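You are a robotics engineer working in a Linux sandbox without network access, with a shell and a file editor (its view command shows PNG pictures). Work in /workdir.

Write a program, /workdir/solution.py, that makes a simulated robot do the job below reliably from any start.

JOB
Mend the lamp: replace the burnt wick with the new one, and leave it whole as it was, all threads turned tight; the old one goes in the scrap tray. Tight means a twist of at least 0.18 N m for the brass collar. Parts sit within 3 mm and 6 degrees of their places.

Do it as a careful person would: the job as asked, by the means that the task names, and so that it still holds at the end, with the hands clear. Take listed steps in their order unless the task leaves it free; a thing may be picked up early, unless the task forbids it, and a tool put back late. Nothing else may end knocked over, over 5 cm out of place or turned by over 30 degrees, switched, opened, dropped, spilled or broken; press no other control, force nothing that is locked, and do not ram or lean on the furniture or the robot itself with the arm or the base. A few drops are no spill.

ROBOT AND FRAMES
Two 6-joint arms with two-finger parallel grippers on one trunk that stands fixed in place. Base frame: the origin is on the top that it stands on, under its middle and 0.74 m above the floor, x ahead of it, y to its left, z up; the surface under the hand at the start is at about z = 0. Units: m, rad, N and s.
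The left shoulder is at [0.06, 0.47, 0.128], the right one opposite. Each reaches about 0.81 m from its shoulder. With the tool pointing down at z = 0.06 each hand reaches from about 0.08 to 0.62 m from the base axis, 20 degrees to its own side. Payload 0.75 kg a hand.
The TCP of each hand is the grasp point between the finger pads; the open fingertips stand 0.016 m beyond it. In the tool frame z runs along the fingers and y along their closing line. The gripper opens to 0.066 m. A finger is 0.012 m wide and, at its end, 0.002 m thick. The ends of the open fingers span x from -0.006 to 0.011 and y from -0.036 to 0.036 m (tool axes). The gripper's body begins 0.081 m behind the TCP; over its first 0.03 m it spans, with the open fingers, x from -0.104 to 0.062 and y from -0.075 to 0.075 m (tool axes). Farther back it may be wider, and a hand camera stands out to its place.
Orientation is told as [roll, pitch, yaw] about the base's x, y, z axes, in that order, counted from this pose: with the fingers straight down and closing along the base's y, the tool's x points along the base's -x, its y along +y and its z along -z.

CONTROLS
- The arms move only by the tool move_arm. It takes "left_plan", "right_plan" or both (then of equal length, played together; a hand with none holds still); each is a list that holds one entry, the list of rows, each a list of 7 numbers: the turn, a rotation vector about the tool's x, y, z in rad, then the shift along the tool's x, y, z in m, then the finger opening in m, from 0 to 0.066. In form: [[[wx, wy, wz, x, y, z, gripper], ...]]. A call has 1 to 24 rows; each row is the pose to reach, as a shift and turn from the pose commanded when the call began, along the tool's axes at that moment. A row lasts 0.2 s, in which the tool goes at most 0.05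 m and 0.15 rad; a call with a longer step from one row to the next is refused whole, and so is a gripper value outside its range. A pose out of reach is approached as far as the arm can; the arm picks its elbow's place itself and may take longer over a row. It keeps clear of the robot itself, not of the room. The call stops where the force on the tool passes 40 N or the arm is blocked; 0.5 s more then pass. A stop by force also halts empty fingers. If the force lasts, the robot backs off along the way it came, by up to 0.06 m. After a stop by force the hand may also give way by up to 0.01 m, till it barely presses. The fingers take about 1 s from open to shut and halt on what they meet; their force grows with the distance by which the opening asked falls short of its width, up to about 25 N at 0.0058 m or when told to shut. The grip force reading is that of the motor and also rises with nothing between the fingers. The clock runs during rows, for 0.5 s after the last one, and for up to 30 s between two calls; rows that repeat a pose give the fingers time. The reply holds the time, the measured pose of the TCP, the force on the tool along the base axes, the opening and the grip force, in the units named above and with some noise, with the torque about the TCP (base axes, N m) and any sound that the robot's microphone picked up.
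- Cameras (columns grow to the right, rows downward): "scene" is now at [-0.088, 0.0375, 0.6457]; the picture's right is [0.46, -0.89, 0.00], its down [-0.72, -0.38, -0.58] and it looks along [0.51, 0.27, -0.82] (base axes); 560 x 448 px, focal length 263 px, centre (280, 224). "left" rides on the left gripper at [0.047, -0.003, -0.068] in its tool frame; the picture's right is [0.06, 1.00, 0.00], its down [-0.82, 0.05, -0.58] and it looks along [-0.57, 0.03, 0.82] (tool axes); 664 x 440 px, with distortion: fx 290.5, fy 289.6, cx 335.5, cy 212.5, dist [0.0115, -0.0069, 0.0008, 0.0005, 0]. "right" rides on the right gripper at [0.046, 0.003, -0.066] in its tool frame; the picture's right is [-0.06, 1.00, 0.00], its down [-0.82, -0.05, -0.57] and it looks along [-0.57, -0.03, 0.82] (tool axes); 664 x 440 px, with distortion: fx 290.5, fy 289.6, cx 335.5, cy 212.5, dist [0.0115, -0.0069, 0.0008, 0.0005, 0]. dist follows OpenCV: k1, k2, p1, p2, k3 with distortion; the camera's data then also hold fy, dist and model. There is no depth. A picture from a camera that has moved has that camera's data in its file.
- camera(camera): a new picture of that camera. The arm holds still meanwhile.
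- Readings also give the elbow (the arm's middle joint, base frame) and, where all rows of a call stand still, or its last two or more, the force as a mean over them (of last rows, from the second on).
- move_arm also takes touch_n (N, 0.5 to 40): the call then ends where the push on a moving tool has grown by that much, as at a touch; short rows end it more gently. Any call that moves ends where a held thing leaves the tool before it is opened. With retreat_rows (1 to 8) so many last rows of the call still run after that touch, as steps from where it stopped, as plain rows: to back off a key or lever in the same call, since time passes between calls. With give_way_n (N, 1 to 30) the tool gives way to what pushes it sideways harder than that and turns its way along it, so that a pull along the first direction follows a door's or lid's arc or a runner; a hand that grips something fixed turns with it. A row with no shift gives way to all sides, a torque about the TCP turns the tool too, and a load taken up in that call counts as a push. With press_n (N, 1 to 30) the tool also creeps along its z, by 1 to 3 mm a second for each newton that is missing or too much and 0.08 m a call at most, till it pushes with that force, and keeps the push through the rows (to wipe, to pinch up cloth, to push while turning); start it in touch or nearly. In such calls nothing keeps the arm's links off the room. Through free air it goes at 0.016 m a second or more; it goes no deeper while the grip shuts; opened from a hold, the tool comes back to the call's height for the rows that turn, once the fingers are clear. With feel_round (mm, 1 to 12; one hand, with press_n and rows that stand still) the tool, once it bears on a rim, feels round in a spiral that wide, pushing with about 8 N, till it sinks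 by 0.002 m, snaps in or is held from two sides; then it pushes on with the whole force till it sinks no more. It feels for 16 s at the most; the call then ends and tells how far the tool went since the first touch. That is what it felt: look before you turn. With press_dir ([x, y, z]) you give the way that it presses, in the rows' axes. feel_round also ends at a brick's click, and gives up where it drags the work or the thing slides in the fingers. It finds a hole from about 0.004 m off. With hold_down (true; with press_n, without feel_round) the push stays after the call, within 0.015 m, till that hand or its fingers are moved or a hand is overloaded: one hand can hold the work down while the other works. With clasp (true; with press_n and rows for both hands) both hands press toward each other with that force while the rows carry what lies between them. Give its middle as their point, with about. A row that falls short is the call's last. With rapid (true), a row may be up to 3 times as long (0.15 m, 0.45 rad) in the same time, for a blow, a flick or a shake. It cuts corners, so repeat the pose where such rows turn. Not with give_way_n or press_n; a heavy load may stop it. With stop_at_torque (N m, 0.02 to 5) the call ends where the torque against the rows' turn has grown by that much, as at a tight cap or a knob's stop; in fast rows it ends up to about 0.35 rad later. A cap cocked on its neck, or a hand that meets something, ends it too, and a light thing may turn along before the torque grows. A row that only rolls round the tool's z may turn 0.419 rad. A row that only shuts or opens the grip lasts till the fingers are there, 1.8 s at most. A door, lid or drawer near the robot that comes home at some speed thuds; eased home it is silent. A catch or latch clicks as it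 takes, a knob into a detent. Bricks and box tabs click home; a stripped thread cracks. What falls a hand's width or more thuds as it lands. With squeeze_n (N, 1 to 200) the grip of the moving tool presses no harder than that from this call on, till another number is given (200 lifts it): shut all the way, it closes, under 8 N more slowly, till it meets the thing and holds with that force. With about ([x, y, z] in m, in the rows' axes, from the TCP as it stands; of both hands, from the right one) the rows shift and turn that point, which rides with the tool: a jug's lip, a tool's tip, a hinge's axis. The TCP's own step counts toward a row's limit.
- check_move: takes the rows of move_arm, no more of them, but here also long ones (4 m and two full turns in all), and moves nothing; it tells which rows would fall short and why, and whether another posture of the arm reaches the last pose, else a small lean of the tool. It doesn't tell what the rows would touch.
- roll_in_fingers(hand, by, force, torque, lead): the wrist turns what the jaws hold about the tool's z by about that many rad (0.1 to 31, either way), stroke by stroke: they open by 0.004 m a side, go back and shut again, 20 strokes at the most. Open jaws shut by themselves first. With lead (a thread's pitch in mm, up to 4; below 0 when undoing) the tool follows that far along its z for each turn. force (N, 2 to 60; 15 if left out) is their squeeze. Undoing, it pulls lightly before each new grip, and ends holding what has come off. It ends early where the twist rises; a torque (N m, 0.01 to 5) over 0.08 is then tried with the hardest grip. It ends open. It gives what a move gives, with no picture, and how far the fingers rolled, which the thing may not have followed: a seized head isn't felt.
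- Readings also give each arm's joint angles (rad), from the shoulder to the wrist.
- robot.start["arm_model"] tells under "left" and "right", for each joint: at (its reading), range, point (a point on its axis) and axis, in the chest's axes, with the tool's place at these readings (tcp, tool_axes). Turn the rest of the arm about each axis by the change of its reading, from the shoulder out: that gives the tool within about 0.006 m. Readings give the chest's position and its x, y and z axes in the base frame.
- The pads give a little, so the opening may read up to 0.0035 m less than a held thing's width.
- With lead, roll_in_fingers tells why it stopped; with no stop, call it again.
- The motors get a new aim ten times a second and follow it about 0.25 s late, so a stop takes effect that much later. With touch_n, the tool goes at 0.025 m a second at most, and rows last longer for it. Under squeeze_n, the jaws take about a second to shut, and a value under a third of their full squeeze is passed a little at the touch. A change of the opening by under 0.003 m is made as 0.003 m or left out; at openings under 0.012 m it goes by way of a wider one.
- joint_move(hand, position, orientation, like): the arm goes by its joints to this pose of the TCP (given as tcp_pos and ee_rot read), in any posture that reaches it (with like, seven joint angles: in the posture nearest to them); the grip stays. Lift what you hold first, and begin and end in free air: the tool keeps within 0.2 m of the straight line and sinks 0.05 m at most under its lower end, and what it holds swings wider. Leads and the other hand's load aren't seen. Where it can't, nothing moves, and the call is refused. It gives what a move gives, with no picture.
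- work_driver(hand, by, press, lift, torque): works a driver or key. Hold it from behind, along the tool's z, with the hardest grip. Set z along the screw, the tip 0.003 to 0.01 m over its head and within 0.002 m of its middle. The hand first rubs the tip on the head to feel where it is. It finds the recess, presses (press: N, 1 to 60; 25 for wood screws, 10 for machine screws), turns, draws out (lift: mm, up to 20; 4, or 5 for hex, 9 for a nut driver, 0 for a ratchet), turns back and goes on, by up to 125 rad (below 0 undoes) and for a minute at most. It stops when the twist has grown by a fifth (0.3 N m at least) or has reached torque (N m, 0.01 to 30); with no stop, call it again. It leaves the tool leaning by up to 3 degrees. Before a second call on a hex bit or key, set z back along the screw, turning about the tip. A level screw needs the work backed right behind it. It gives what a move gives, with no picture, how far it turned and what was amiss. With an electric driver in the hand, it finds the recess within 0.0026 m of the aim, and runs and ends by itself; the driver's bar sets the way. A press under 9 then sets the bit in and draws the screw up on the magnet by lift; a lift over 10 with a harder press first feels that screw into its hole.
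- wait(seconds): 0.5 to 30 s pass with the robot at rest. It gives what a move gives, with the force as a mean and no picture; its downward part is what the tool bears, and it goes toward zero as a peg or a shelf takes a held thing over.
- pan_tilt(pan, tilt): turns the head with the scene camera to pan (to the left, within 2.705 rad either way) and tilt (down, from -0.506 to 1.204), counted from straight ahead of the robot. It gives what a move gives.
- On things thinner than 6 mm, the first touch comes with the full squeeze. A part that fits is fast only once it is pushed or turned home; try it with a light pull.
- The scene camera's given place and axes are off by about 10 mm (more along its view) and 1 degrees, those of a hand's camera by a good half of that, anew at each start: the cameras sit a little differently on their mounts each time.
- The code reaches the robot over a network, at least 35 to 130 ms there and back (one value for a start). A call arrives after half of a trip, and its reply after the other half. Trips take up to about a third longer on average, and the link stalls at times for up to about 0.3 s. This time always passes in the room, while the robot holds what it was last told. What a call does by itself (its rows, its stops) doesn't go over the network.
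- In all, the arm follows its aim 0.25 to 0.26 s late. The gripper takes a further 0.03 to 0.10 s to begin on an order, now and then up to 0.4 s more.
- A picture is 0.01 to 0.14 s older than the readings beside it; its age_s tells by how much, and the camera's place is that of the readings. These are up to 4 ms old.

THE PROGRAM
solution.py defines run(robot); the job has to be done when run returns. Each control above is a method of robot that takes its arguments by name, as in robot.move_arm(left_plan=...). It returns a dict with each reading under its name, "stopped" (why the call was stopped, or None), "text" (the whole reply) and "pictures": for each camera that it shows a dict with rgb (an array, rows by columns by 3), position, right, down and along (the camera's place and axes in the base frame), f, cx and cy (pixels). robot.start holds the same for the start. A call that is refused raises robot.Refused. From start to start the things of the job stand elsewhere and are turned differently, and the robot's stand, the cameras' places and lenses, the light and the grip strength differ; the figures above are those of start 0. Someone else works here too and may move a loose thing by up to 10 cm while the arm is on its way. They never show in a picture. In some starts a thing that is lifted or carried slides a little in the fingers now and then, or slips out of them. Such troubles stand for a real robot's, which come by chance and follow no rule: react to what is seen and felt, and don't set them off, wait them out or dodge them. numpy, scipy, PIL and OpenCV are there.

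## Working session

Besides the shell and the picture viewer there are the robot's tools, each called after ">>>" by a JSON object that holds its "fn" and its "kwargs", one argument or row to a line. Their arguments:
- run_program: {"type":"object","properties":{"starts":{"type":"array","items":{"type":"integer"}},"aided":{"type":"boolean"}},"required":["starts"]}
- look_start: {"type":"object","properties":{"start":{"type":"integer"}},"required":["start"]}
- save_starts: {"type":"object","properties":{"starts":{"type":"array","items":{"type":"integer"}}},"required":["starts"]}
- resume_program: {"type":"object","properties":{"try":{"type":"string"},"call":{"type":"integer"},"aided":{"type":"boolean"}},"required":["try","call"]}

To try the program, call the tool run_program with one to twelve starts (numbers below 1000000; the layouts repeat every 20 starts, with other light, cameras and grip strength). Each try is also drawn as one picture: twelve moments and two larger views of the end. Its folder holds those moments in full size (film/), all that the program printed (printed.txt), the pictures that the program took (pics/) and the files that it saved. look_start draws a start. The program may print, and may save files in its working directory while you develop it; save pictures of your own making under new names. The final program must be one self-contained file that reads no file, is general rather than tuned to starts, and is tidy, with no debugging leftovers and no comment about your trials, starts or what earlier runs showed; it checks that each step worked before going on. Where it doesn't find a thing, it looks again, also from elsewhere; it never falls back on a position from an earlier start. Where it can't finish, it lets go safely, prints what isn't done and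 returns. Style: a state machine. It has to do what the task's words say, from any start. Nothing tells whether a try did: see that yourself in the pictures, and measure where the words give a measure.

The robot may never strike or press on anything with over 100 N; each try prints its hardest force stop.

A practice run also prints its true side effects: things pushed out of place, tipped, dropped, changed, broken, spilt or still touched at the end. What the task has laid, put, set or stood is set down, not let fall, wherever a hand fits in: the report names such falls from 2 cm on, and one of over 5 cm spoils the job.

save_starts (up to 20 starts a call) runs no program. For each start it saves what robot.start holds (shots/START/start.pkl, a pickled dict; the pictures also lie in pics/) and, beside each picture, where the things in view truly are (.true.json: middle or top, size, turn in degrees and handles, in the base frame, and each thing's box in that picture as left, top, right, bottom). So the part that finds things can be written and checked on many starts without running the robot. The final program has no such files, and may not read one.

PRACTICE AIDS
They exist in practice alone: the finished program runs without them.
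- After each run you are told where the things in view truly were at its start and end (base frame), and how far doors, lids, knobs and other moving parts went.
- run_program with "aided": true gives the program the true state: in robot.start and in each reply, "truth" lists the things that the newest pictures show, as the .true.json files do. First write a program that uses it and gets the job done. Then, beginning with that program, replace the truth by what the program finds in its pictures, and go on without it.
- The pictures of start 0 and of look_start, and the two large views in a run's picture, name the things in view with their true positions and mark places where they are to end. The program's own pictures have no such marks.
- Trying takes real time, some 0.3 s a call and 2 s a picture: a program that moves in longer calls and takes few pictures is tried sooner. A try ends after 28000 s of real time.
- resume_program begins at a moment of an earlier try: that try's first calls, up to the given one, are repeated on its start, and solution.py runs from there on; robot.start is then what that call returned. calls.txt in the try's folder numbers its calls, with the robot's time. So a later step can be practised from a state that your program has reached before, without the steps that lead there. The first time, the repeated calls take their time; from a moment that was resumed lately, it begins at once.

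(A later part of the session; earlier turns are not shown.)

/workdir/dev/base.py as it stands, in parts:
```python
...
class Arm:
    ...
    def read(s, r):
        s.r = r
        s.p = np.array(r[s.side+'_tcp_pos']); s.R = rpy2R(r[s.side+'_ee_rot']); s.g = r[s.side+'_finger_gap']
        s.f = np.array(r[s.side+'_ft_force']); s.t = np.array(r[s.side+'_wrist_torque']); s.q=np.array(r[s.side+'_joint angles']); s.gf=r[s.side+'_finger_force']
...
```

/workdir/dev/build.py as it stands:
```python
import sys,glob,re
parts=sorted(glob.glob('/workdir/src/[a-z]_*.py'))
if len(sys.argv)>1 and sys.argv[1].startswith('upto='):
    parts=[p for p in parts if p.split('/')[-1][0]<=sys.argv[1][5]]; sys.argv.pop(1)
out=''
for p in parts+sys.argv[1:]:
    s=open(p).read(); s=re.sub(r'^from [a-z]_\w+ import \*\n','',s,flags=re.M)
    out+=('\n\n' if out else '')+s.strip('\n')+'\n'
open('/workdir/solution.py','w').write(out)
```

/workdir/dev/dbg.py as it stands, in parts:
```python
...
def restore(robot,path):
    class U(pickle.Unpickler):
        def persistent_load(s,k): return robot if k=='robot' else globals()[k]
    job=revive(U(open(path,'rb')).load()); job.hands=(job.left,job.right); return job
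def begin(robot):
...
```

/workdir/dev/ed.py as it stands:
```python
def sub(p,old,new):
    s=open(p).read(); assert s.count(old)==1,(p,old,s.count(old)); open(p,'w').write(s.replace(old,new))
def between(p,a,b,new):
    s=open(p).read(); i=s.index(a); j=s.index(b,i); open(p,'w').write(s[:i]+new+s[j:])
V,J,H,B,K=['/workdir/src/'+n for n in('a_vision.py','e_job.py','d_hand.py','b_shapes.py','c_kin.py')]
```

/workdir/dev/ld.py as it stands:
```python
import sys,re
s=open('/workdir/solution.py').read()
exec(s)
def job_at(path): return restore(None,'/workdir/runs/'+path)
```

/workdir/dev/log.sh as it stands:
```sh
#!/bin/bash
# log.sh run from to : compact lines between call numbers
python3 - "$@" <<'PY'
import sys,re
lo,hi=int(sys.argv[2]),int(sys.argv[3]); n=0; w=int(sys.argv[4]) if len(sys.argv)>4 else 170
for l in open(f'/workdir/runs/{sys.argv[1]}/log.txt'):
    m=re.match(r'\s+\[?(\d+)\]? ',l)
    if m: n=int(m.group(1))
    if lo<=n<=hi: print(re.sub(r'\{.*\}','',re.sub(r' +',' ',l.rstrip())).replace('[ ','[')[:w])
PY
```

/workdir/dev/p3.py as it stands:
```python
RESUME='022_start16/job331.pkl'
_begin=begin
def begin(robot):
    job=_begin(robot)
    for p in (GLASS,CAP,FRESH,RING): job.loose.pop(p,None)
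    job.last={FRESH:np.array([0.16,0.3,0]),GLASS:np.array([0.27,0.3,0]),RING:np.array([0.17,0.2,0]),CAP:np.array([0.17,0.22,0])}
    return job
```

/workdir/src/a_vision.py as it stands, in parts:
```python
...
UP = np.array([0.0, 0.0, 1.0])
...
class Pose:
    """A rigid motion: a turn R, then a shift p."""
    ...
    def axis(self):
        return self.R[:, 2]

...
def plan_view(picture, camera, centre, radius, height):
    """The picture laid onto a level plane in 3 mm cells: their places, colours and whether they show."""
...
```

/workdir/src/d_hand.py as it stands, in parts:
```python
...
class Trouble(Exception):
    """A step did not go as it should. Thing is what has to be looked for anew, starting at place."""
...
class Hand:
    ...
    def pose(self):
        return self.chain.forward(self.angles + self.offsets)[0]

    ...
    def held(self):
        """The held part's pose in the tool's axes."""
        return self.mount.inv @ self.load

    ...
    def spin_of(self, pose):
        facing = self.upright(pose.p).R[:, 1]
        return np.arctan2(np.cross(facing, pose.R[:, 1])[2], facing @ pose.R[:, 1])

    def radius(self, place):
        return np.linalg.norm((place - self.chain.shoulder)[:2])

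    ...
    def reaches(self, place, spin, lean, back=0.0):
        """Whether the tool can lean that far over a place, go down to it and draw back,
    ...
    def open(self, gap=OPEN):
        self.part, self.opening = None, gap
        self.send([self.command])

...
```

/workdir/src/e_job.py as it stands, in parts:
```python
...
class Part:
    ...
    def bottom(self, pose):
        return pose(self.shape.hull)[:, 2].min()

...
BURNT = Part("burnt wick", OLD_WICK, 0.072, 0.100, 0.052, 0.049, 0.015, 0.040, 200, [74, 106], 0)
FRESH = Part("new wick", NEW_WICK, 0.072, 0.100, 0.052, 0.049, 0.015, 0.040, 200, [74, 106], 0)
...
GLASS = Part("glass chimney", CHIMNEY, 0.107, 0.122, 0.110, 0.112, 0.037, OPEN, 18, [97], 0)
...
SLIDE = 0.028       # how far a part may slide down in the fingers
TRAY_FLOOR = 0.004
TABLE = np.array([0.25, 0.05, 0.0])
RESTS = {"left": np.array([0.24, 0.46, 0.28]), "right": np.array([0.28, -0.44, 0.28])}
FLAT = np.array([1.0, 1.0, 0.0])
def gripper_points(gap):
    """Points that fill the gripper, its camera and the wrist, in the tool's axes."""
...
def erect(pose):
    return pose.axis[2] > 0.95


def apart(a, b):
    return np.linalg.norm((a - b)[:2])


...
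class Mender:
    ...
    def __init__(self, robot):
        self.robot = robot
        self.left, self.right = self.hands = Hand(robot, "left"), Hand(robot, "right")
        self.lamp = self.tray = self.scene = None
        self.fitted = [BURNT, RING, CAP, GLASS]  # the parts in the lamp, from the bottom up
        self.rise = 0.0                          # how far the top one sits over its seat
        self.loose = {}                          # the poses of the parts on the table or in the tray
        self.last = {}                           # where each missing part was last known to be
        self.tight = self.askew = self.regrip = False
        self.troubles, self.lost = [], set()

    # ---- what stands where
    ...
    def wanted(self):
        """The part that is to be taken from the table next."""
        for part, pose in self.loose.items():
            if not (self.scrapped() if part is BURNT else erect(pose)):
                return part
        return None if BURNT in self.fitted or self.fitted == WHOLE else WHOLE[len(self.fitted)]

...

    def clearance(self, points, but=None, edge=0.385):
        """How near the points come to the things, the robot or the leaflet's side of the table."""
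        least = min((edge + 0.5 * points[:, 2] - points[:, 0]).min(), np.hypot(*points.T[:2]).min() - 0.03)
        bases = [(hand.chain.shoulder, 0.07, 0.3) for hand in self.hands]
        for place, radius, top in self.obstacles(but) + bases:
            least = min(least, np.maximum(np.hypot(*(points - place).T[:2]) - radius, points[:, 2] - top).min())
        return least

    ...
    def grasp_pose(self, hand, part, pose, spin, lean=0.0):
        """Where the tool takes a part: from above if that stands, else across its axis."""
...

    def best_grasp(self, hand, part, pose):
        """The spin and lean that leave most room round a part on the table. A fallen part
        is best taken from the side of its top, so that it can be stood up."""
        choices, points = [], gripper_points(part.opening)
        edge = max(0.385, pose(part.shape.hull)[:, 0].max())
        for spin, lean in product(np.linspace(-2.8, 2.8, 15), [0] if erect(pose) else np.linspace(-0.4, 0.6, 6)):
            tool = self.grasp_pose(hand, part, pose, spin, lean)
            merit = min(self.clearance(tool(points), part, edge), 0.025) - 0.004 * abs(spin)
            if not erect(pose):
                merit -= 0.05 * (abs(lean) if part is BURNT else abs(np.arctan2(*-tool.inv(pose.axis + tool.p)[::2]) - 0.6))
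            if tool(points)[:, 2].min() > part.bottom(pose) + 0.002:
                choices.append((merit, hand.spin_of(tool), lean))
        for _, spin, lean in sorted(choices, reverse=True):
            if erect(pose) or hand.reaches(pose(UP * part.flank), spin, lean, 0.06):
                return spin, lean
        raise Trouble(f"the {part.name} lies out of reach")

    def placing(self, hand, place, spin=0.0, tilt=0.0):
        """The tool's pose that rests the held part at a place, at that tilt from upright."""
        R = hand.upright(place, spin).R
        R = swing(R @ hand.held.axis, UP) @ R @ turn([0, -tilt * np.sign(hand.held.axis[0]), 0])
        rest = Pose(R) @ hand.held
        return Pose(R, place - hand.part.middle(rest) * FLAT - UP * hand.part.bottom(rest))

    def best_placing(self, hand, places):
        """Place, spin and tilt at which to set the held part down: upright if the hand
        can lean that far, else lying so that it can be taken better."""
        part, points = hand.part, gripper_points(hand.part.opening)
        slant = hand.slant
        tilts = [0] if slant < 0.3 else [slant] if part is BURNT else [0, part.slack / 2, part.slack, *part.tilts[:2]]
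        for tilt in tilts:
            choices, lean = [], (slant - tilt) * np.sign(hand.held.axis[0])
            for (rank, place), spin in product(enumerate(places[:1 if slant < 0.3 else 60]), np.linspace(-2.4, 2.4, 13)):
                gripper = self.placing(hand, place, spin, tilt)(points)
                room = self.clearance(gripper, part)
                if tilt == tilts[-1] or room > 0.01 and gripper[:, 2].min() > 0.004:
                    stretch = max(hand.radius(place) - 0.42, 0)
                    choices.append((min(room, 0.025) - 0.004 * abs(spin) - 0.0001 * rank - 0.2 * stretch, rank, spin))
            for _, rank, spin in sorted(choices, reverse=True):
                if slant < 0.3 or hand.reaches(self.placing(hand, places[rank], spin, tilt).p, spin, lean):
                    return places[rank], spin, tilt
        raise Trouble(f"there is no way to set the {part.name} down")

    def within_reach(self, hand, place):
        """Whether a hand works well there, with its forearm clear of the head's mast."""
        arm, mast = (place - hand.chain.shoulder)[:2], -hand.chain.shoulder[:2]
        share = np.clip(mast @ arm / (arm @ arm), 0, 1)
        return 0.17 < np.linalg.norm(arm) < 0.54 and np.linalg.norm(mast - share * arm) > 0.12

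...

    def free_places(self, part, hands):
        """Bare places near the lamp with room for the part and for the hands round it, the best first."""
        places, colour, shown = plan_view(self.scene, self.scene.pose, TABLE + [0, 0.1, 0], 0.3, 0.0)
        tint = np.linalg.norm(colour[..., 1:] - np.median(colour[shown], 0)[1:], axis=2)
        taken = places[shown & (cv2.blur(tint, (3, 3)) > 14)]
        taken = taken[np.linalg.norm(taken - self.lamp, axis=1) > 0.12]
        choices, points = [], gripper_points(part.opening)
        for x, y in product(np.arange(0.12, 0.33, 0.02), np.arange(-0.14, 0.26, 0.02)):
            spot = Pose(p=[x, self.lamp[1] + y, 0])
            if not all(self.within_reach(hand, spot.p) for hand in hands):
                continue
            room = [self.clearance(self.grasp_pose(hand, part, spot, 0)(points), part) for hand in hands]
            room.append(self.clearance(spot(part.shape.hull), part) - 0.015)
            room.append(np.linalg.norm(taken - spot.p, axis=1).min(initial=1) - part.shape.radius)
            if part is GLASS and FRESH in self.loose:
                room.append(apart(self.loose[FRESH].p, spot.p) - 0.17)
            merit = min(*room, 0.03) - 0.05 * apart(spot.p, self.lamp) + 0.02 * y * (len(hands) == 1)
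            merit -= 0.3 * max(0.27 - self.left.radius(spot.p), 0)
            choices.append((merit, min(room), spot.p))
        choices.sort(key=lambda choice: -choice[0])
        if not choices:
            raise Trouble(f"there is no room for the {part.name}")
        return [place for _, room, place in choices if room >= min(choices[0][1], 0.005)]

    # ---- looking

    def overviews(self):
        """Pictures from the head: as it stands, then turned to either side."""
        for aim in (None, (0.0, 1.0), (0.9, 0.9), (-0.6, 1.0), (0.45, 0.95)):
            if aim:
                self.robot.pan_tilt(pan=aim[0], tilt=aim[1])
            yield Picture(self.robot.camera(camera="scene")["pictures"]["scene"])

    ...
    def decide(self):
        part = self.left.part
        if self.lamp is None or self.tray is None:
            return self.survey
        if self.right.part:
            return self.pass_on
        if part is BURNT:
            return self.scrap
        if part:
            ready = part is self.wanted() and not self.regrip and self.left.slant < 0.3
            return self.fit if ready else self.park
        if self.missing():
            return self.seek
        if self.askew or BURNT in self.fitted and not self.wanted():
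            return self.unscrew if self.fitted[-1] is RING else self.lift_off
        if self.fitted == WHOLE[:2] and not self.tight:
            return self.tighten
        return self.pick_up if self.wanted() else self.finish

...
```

```bash
cd /workdir; dev/sum.sh 025 | head -2 | cut -c1-1500; dev/log.sh 025_start16 365 800 150 | grep "let_go.open\|grasp.shut\|TROUBLE" | head -30;  dev/log.sh 025_start16 1380 1425 150 | grep -v "lower\|recognise.travel" | awk '{k=$1} k!=p{n=0} {p=k; if(n++<1) print}'
```

```text
== 025_start16
seek331 seek337 seek343 seek371 pick_up377 park389 pick_up408 park418 pick_up437 park450 pick_up474 park483 pick_up503 park515 pick_up534 park547 pick_up568 park579 pick_up600 park609 pick_up624 park637 pick_up652 park661 pick_up675 park690 pick_up704 park715 pick_up728 [TROUBLE 734 the glass chimney does not lie where it did] retreat734 seek735 pick_up740 park752 pick_up765 park776 pick_up789 park798 pick_up814 park825 pick_up846 park861 pick_up875 park884 pick_up901 park911 pick_up933 park944 pick_up956 park967 pick_up982 park990 pick_up1004 park1016 pick_up1031 park1043 pick_up1060 park1078 pick_up1096 park1106 pick_up1123 park1136 pick_up1152 park1162 pick_up1177 park1188 pick_up1202 park1214 pick_up1229 park1240 pick_up1254 park1264 pick_up1276 park1286 pick_up1303 park1313 pick_up1329 park1339 pick_up1353 park1369 pick_up1382 park1390 [TROUBLE 1410 the glass chimney does not stand where it did] retreat1410 seek1411 pick_up1417 fit1431 pick_up1463 fit1472 tighten1495 pick_up1551 fit1561 pick_up1587 fit1601 finish1620
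 388 l grasp.shut n=1 p=[93.9 276.5 19.4] ax=[21.3 6.8] s=-0.79 gap=13.3 b=-3.4 tz=-0.05  | NEW(112, 286) z-14 y-33 t106
 406 l let_go.open n=1 p=[122.9 172.5 32.5] ax=[1.4 -9.2] s=-0.03 gap=40.2 b=-7.0 tz=0.07 | NEW(121, 193) z-11 y-40 t74
 417 l grasp.shut n=1 p=[-60.5 210.4 24.9] ax=[-3.6 -11.0] s=0.19 gap=33.9 b=-4.4 tz=-0.07  | CONE(-59, 217) z-6 y163 t90
 435 l let_go.open n=1 p=[139.7 62.4 25.6] ax=[2.6 -12.6] s=-0.02 gap=49.9 b=-5.1 tz=0.01 | CONE(139, 73) z-5 y-169 t90
 449 l grasp.shut n=1 p=[377.4 250.0 31.2] ax=[19.3 -10.9] s=0.19 gap=35.9 b=-3.7 tz=-0.03  | CHIM(337, 281) z-21 y-124 t97
 472 l let_go.open n=1 p=[342.4 299.3 29.9] ax=[22.3 -3.3] s=0.86 gap=65.5 b=-7.7 tz=-0.06 | CHIM(297, 316) z-22 y-106 t98
 482 l grasp.shut n=1 p=[124.4 168.6 25.3] ax=[-4.7 21.9] s=0.01 gap=13.3 b=-1.9 tz=0.04  | NEW(120, 193) z-11 y-39 t74
 501 l let_go.open n=1 p=[118.4 166.2 57.1] ax=[24.7 -37.9] s=2.44 gap=40.2 b=-9.3 tz=0.06 | NEW(119, 170) z0 y-44 t0
 514 l grasp.shut n=1 p=[136.7 64.4 27.0] ax=[3.8 -22.1] s=-0.03 gap=33.1 b=-5.0 tz=-0.01  | CONE(138, 73) z-5 y-169 t90
 532 l let_go.open n=1 p=[126.6 61.9 22.3] ax=[-33.5 23.9] s=0.53 gap=49.9 b=-2.7 tz=-0.11 | CONE(125, 69) z0 y-110 t0
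 546 l grasp.shut n=1 p=[341.3 301.3 31.3] ax=[21.8 -4.0] s=0.81 gap=35.5 b=-3.7 tz=-0.01  | CHIM(296, 316) z-21 y-104 t97
 566 l let_go.open n=1 p=[344.1 298.8 30.2] ax=[23.1 -4.8] s=0.84 gap=65.9 b=-5.6 tz=-0.02 | CHIM(300, 315) z-22 y-107 t98
 578 l grasp.shut n=1 p=[344.8 300.4 30.1] ax=[21.5 -4.9] s=0.72 gap=35.9 b=-4.2 tz=0.02  | CHIM(299, 315) z-22 y-105 t97
 598 l let_go.open n=1 p=[345.0 299.2 29.5] ax=[23.0 -4.2] s=0.86 gap=65.9 b=-6.7 tz=-0.05
 608 l grasp.shut n=1 p=[343.2 299.0 28.7] ax=[21.6 -4.2] s=0.79 gap=35.5 b=-4.1 tz=-0.11  | CHIM(299, 315) z-23 y-109 t98
 622 l let_go.open n=1 p=[344.7 299.5 29.3] ax=[23.0 -4.4] s=0.84 gap=65.9 b=-7.4 tz=-0.03
 636 l grasp.shut n=1 p=[344.9 298.7 31.1] ax=[21.8 -5.1] s=0.73 gap=35.5 b=-3.0 tz=-0.08 
 650 l let_go.open n=1 p=[344.8 297.9 30.9] ax=[23.2 -4.8] s=0.85 gap=65.9 b=-5.1 tz=0.15
 660 l grasp.shut n=1 p=[343.4 298.0 29.4] ax=[21.8 -4.6] s=0.78 gap=35.5 b=-5.4 tz=0.14  | CHIM(301, 313) z-22 y-107 t97
 673 l let_go.open n=1 p=[340.6 299.9 28.4] ax=[21.2 -3.9] s=0.79 gap=65.9 b=-8.6 tz=-0.09
 689 l grasp.shut n=1 p=[343.9 299.8 30.8] ax=[22.3 -4.1] s=0.82 gap=35.5 b=-3.7 tz=0.03  | CHIM(299, 314) z-23 y-107 t97
 702 l let_go.open n=1 p=[343.4 298.9 30.5] ax=[23.0 -4.1] s=0.86 gap=65.9 b=-7.2 tz=-0.07
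 714 l grasp.shut n=1 p=[342.8 300.0 31.5] ax=[21.9 -4.4] s=0.79 gap=35.5 b=-4.7 tz=-0.09 
 726 l let_go.open n=1 p=[343.5 298.3 32.0] ax=[23.0 -4.0] s=0.86 gap=65.9 b=-5.4 tz=0.01 | CHIM(300, 308) z-21 y-110 t98
TROUBLE 734 the glass chimney does not lie where it did
 751 l grasp.shut n=1 p=[344.3 294.9 31.6] ax=[22.1 -3.4] s=0.88 gap=36.3 b=-4.7 tz=-0.02  | CHIM(300, 308) z-21 y-109 t98
 763 l let_go.open n=1 p=[342.9 299.2 31.6] ax=[22.9 -4.4] s=0.85 gap=65.9 b=-3.4 tz=0.10 | CHIM(300, 319) z-22 y-110 t98
 775 l grasp.shut n=1 p=[343.1 303.1 32.8] ax=[21.8 -4.9] s=0.72 gap=35.5 b=-4.8 tz=0.06  | CHIM(300, 320) z-23 y-109 t97
 787 l let_go.open n=1 p=[341.1 298.5 32.7] ax=[22.0 -4.7] s=0.77 gap=65.9 b=-5.7 tz=-0.01 | CHIM(298, 315) z-23 y-109 t98
 797 l grasp.shut n=1 p=[342.4 297.0 29.4] ax=[21.6 -4.8] s=0.75 gap=35.5 b=-4.5 tz=0.07  | CHIM(298, 314) z-23 y-110 t98
 1380 l let_go.open n=1 p=[323.4 297.5 31.3] ax=[12.3 -2.3] s=0.54 gap=65.9 b=-2.0 tz=0.04 | CHIM(275, 296) z-17 y111 t97
 1381 l set_down.let_go n=7 p=[323.6 296.3 95.9] ax=[12.1 -2.2] s=0.48 gap=65.9 b=-9.6 tz=-0.02 | CHIM(275, 296) z-17 y111 t98
 [1382] CHIMNEY_ m=0.55 s=0.60 n=164 at=[208.6 300.5 36.4] d=[-5.3 -20.9 -0.3] tilt=[56.3 -7.9]
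STATE pick_up call 1382
 1383 l reach_for.travel n=2 p=[319.5 284.3 89.5] ax=[0.2 -0.2] s=0.48 gap=65.9 b=-1.9 tz=-0.02
 [1384] CHIMNEY_ m=0.61 s=0.61 n=186 at=[208.4 298.3 37.9] d=[-0.2 -2.2 1.4] tilt=[56.5 -6.9]
 1385 l reach_for.settle n=1 p=[319.9 283.8 83.1] ax=[-0.4 0.1] s=0.49 gap=65.9 b=-2.0 tz=0.02
 1386 l grasp.reach_for n=7 p=[321.3 284.9 32.7] ax=[0.1 -0.0] s=0.50 gap=65.9 b=-1.1 tz=0.04
 [1387] CHIMNEY_ m=0.59 s=0.59 n=320 at=[209.3 297.7 37.6] d=[0.9 -0.6 -0.2] tilt=[56.5 -6.7]
 1388 l shut.relax n=1 p=[320.9 285.3 31.9] ax=[0.1 -0.0] s=0.50 gap=65.9 b=-4.9 tz=0.00
 1389 l grasp.shut n=1 p=[321.0 285.2 32.0] ax=[0.1 -0.0] s=0.50 gap=35.5 b=-3.3 tz=-0.01  | CHIM(275, 296) z-17 y111 t97
 1390 l pick_up n=4 p=[320.8 285.5 54.8] ax=[-0.4 0.1] s=0.49 gap=35.5 b=-9.9 tz=-0.02 | CHIM(275, 298) z6 y109 t97
STATE park call 1390
 1391 l set_down.travel n=7 p=[320.9 286.7 188.5] ax=[-0.4 -0.0] s=0.49 gap=35.5 b=-8.7 tz=-0.02 | CHIM(276, 299) z140 y110 t97
 [1392] kept s=0.52 at=[209.1 298.6 194.5] d=[-0.2 -1.3 -0.6] tilt=[56.5 -5.8]
 1393 l set_down.travel n=24 p=[292.3 22.5 156.5] ax=[30.7 17.8] s=1.85 gap=35.5 b=-1.5 tz=-0.12 | CHIM(268, 10) z57 y57 t58
 1394 l set_down.travel n=9 p=[294.5 23.9 161.5] ax=[49.0 28.9] s=1.97 gap=35.5 b=-1.4 tz=-0.11 | CHIM(306, 35) z45 y46 t1
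 1395 l set_down.travel n=1 p=[294.9 23.1 151.2] ax=[49.0 28.7] s=1.99 gap=35.5 b=-2.7 tz=0.04 | CHIM(307, 35) z35 y46 t1
 [1396] kept s=0.60 at=[303.2 27.3 39.2] d=[1.2 -1.0 0.3] tilt=[-0.5 0.2]
 1397 l park.set_down n=3 p=[293.8 23.3 132.6] ax=[48.7 29.3] s=2.02 gap=35.5 b=-1.2 tz=-0.22 | CHIM(306, 35) z16 y47 t1
 1407 l let_go.relax n=1 p=[294.0 21.2 116.8] ax=[48.6 29.3] s=2.02 gap=35.5 b=-2.8 tz=-0.05 | CHIM(305, 34) z1 y47 t1
 1408 l let_go.open n=1 p=[294.1 21.1 117.0] ax=[48.6 29.4] s=2.02 gap=65.9 b=-4.1 tz=0.02 | CHIM(306, 34) z0 y47 t0
 1409 l set_down.let_go n=6 p=[293.1 21.9 174.8] ax=[48.5 29.5] s=1.91 gap=65.9 b=-6.4 tz=-0.18
 [1410] CHIMNEY m=0.44 s=0.47 n=128 at=[306.5 33.7 4.8] d=[5.5 7.0 1.0] tilt=[0.1 -2.1]
TROUBLE 1410 the glass chimney does not stand where it did
STATE retreat call 1410
 1411 l retreat.back_off n=7 p=[292.8 21.8 233.8] ax=[48.5 29.5] s=1.76 gap=65.9 b=-7.1 tz=0.19
STATE seek call 1411
 [1415] CHIMNEY_ m=0.61 s=0.61 n=231 at=[301.0 27.1 2.3] d=[-0.0 0.0 0.0] tilt=[0.0 -0.6]
 [1417] CHIMNEY_ m=0.58 s=0.58 n=330 at=[300.7 27.0 2.1] d=[0.0 0.0 0.0] tilt=[0.0 -0.3]
STATE pick_up call 1417
 1418 l reach_for.travel n=1 p=[294.5 39.8 168.6] ax=[-0.0 0.1] s=0.00 gap=65.9 b=-4.0 tz=-0.01
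 1419 l reach_for.travel n=8 p=[121.7 161.0 167.4] ax=[-0.0 0.0] s=-0.01 gap=65.9 b=-0.4 tz=0.00
 1420 l reach_for.travel n=3 p=[118.7 163.9 119.6] ax=[0.0 0.1] s=0.01 gap=65.9 b=-1.4 tz=0.03
 [1421] NEW_WICK m=0.79 s=0.80 n=114 at=[117.7 166.7 -2.1] d=[-1.7 1.2 -2.5] tilt=[0.0 -1.1]
 1422 l reach_for.settle n=2 p=[118.9 161.2 89.0] ax=[0.0 -0.4] s=-0.01 gap=41.0 b=-1.5 tz=0.06
 1423 l grasp.reach_for n=5 p=[117.3 158.7 49.5] ax=[0.0 -0.1] s=0.01 gap=41.0 b=-0.7 tz=0.03
 [1424] NEW_WICK m=0.61 s=0.61 n=208 at=[119.2 161.8 -1.2] d=[0.8 -0.3 0.4] tilt=[0.3 0.2]
 1425 l reach_for.settle n=1 p=[121.4 160.0 50.9] ax=[0.0 0.2] s=-0.01 gap=41.0 b=-8.3 tz=-0.02
```

```bash
cd /workdir/dev; python3 - <<'EOF'
exec(open('ld.py').read())
import builtins,time; pr=builtins.print
job=job_at('025_start16/job547.pkl'); h=job.left
t0=time.time(); n=0
for z,leans in ((0.115,(-1.3,-1.05,1.05,1.3,1.6)),(0.055,(-1.25,-0.95,-0.7,0.7,0.95)),(0.022,(-0.8,-0.6,0.4,0.6,0.8))):
    pr('z',z,'   '.join('%-15s'%l for l in leans))
    for r in (0.2,0.26,0.32,0.38,0.44,0.5):
        place=h.chain.shoulder*FLAT+[r*0.5,-r*0.866,z]
        pr('%.2f   '%r,'   '.join(''.join('#' if h.reaches(place,s,l) else '.' for s in np.linspace(-2.8,2.8,15)) for l in leans)); n+=75
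pr((time.time()-t0)/n)
pl=job.free_places(GLASS,[h]); pr(len(pl),[(int(p[0]*100),int(p[1]*100)) for p in pl])
EOF
```

```text
z 0.115 -1.3              -1.05             1.05              1.3               1.6            
0.20    ...###...###...   ..#####.#####..   #####.....#####   .###.......###.   .###.......###.
0.26    ...####.####...   ..#####.#####..   #####.....#####   ####.......####   .###.......###.
0.32    ...####.####...   ..#####.#####..   #####.....#####   ####.......####   ####.......####
0.38    ...####.####...   ..#####.#####..   #####.....#####   ####.......####   ####.......####
0.44    ...####.####...   ...####.####...   ####.......####   ####.......####   ####.......####
0.50    ...####.####...   ...####.####...   ####.......####   ####.......####   ####.......####
z 0.055 -1.25             -0.95             -0.7              0.7               0.95           
0.20    .####.....####.   .#####...#####.   .######.######.   ###############   .#############.
0.26    ..####...####..   .######.######.   .######.######.   ###############   ###############
0.32    ..####...####..   .######.######.   .######.#######   ###############   ######...######
0.38    ..#####.#####..   ..#####.#####..   #######.#######   .######.######.   #####.....#####
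0.44    ...####.####...   ..#####.#####..   ..#####.#####..   .#####...#####.   #####.....#####
0.50    ...####.####...   ...####.####...   ..#####.#####..   #####.....#####   ####.......####
z 0.022 -0.8              -0.6              0.4               0.6               0.8            
0.20    .#####...#####.   .######.######.   ###############   ###############   .#############.
0.26    .######.######.   .######.######.   ###############   .#############.   ###############
0.32    .######.######.   .#####...#####.   ###############   .#############.   ###############
0.38    #######.#######   ######...######   ###############   .#############.   #######.#######
0.44    ..#####.#####..   #######.#######   ###############   .######.######.   ######...######
0.50    ..#####.#####..   ..#####.#####..   #######.#######   #####.....#####   .####.....####.
0.009605505201551649
20 [(29, 28), (27, 28), (31, 28), (29, 0), (27, 0), (31, 0), (31, 30), (25, 28), (31, 26), (29, 30), (27, 26), (29, 26), (25, 2), (27, 30), (31, 2), (27, 2), (29, 2), (25, 0), (25, 30), (23, 30)]
```

```bash
cd /workdir/dev; python3 - <<'EOF'
from ed import *
between(J,"    def best_grasp(self","    def placing(self",'''    def best_grasp(self, hand, part, pose):
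        """The spin and lean that leave most room round a part on the table. A fallen part
        is best taken from the side of its top, so that it can be stood up."""
        choices, points = [], gripper_points(part.opening)
        edge = max(EDGE, pose(part.shape.hull)[:, 0].max())
        for spin, lean in product(np.linspace(-2.8, 2.8, 15), [0] if erect(pose) else np.linspace(-0.4, LEAN, 6)):
            tool = self.grasp_pose(hand, part, pose, spin, lean)
            room = self.clearance(tool(points), part, edge)
            merit = min(room, 0.025) + 2 * min(room - 0.01, 0) - 0.004 * abs(spin)
            if not erect(pose):
                x, _, z = pose.axis @ tool.R
                merit -= 0.1 * abs(lean if part is BURNT else np.arctan2(abs(x), -z) - LEAN) + 0.02 * (x > 0)
            if tool(points)[:, 2].min() > part.bottom(pose) + 0.002:
                choices.append((merit, hand.spin_of(tool), lean))
        for _, spin, lean in sorted(choices, reverse=True):
            if erect(pose) or hand.reaches(pose(UP * part.flank), spin, lean, 0.06):
                return spin, lean
        raise Trouble(f"the {part.name} lies out of reach")

''')
between(J,"    def best_placing(self","    def within_reach(self",'''    def best_placing(self, hand, places):
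        """Place, spin and tilt at which to set the held part down: upright if the hand
        can lean that far, else lying where it can be taken better."""
        part, slant, points = hand.part, hand.slant, gripper_points(hand.part.opening)
        side = np.sign(hand.held.axis[0])
        tilts = [0] if slant < SLANT else [slant] if part is BURNT else [0, part.slack / 2, part.slack, *part.tilts[:2]]
        for tilt in dict.fromkeys(tilts):
            choices = []
            for (rank, place), spin in product(enumerate(places[:1] if slant < SLANT else places), SPINS):
                tool = self.placing(hand, place, spin, tilt)
                gripper = tool(points)
                if tilt > 1 and part is not BURNT:
                    retake = self.grasp_pose(hand, part, tool @ hand.held, spin + np.pi * (side > 0), LEAN)
                    gripper = np.r_[gripper, retake(points)]
                room = self.clearance(gripper, part)
                if tilt == tilts[-1] or room > 0.012 and tool(points)[:, 2].min() > 0.004:
                    cost = 0.004 * abs(spin) + 0.0001 * rank + 0.2 * max(hand.radius(place) - 0.42, 0)
                    choices.append((min(room, 0.025) - cost, rank, spin, tool))
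            for _, rank, spin, tool in sorted(choices, key=lambda choice: -choice[0]):
                if slant < SLANT or hand.reaches(tool.p, spin, (slant - tilt) * side):
                    return places[rank], spin, tilt
        raise Trouble(f"there is no way to set the {part.name} down")

''')
between(J,"    def free_places(self","    # ---- looking",'''    def free_places(self, part, hands):
        """Bare places near the lamp with room for the part and for the hands round it, the best
        first. A leaning hand takes more room, so for that they are spread farther."""
        places, colour, shown = plan_view(self.scene, self.scene.pose, TABLE + [0, 0.1, 0], 0.5, 0.0)
        tint = np.linalg.norm(colour[..., 1:] - np.median(colour[shown], 0)[1:], axis=2)
        taken = places[shown & (cv2.blur(tint, (3, 3)) > 14)]
        taken = taken[np.linalg.norm(taken - self.lamp, axis=1) > 0.12]
        grid = np.arange(0.12, 0.33, 0.02), self.lamp[1] + np.arange(-0.14, 0.26, 0.02)
        if any(hand.part and hand.slant > SLANT for hand in hands):
            grid = np.arange(0.0, 0.37, 0.03), np.arange(-0.09, 0.62, 0.03)
        choices, points = [], gripper_points(part.opening)
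        for x, y in product(*grid):
            spot = Pose(p=[x, y, 0])
            if not all(self.within_reach(hand, spot.p) for hand in hands):
                continue
            room = [self.clearance(self.grasp_pose(hand, part, spot, 0)(points), part) for hand in hands]
            room.append(self.clearance(spot(part.shape.hull), part) - 0.015)
            room.append(np.linalg.norm(taken - spot.p, axis=1).min(initial=1) - part.shape.radius)
            if part is GLASS:
                room += [apart(pose.p, spot.p) - (0.17 if other is FRESH else 0.12) for other, pose in self.loose.items()]
            cost = 0.05 * apart(spot.p, self.lamp) + 0.3 * max(0.27 - self.left.radius(spot.p), 0)
            choices.append((min(*room, 0.03) - cost + 0.02 * y * (len(hands) == 1), min(room), spot.p))
        choices.sort(key=lambda choice: -choice[0])
        if not choices:
            raise Trouble(f"there is no room for the {part.name}")
        return [place for _, room, place in choices if room >= min(choices[0][1], 0.005)]

''')
s=open(J).read()
s=s.replace("slant < 0.3","slant < SLANT").replace("edge=0.385","edge=EDGE")
s=s.replace("TRAY_FLOOR = 0.004\n","""SLANT = 0.3         # a part held more aslant than this has to be stood up and taken anew
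LEAN = 0.6          # how far the hand can lean next to the table
EDGE = 0.385        # beyond this the table is left to the leaflet
TRAY_FLOOR = 0.004
SPINS = np.linspace(-2.4, 2.4, 13)
""")
open(J,'w').write(s)
sub(J,"        self.troubles, self.lost = [], set()\n","        self.troubles, self.lost, self.steps = [], set(), 0\n")
sub(J,'''        part = self.left.part
        if self.lamp is None or''','''        part, self.steps = self.left.part, self.steps + 1
        if self.steps > 80:
            return self.give_up
        if self.lamp is None or''')
sub('dbg.py',"job.hands=(job.left,job.right); return job","job.hands=(job.left,job.right); job.steps=0; return job")
EOF
cd ..; python3 dev/build.py dev/dbg.py dev/p3.py; cd dev; python3 - <<'EOF'
exec(open('ld.py').read())
import builtins,time; pr=builtins.print
for n in (389,418,450,483,515,547,1390):
    job=job_at(f'025_start16/job{n}.pkl'); h=job.left; t0=time.time()
    pl=job.free_places(h.part,[h]); place,spin,tilt=job.best_placing(h,pl)
    pr(n,h.part.name,'slant %.0f'%np.degrees(h.slant),len(pl),place*1000,round(spin,1),round(tilt,2),'%.1f s'%(time.time()-t0))
for n in (377,408,437,474,503,534,1382):
    job=job_at(f'025_start16/job{n}.pkl'); h=job.left; p=job.wanted(); pr(n,p.name,np.round(job.best_grasp(h,p,job.loose[p]),2).tolist())
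EOF
```

```text
389 new wick slant 83 66 [150.0  90.0   0.0] 0.0 1.29 1.3 s
418 flame cone slant 77 51 [  0.0 180.0   0.0] 0.0 1.57 1.6 s
450 glass chimney slant 121 16 [240.0 600.0   0.0] 0.8 1.69 0.4 s
483 new wick slant 51 49 [120.0 150.0   0.0] 0.4 0 0.5 s
515 flame cone slant 66 52 [  0.0 210.0   0.0] -0.8 0.35 1.2 s
547 glass chimney slant 121 19 [240.0 600.0   0.0] 0.8 1.69 0.5 s
1390 glass chimney slant 97 19 [330.0 600.0   0.0] -1.2 0 0.4 s
377 new wick [-1.45, 0.4]
408 flame cone [0.14, -0.2]
437 glass chimney [0.08, -0.4]
474 new wick [0.01, 0.4]
503 flame cone [-0.01, -0.2]
534 glass chimney [-2.8, 0.0]
1382 glass chimney [-2.66, -0.2]
```

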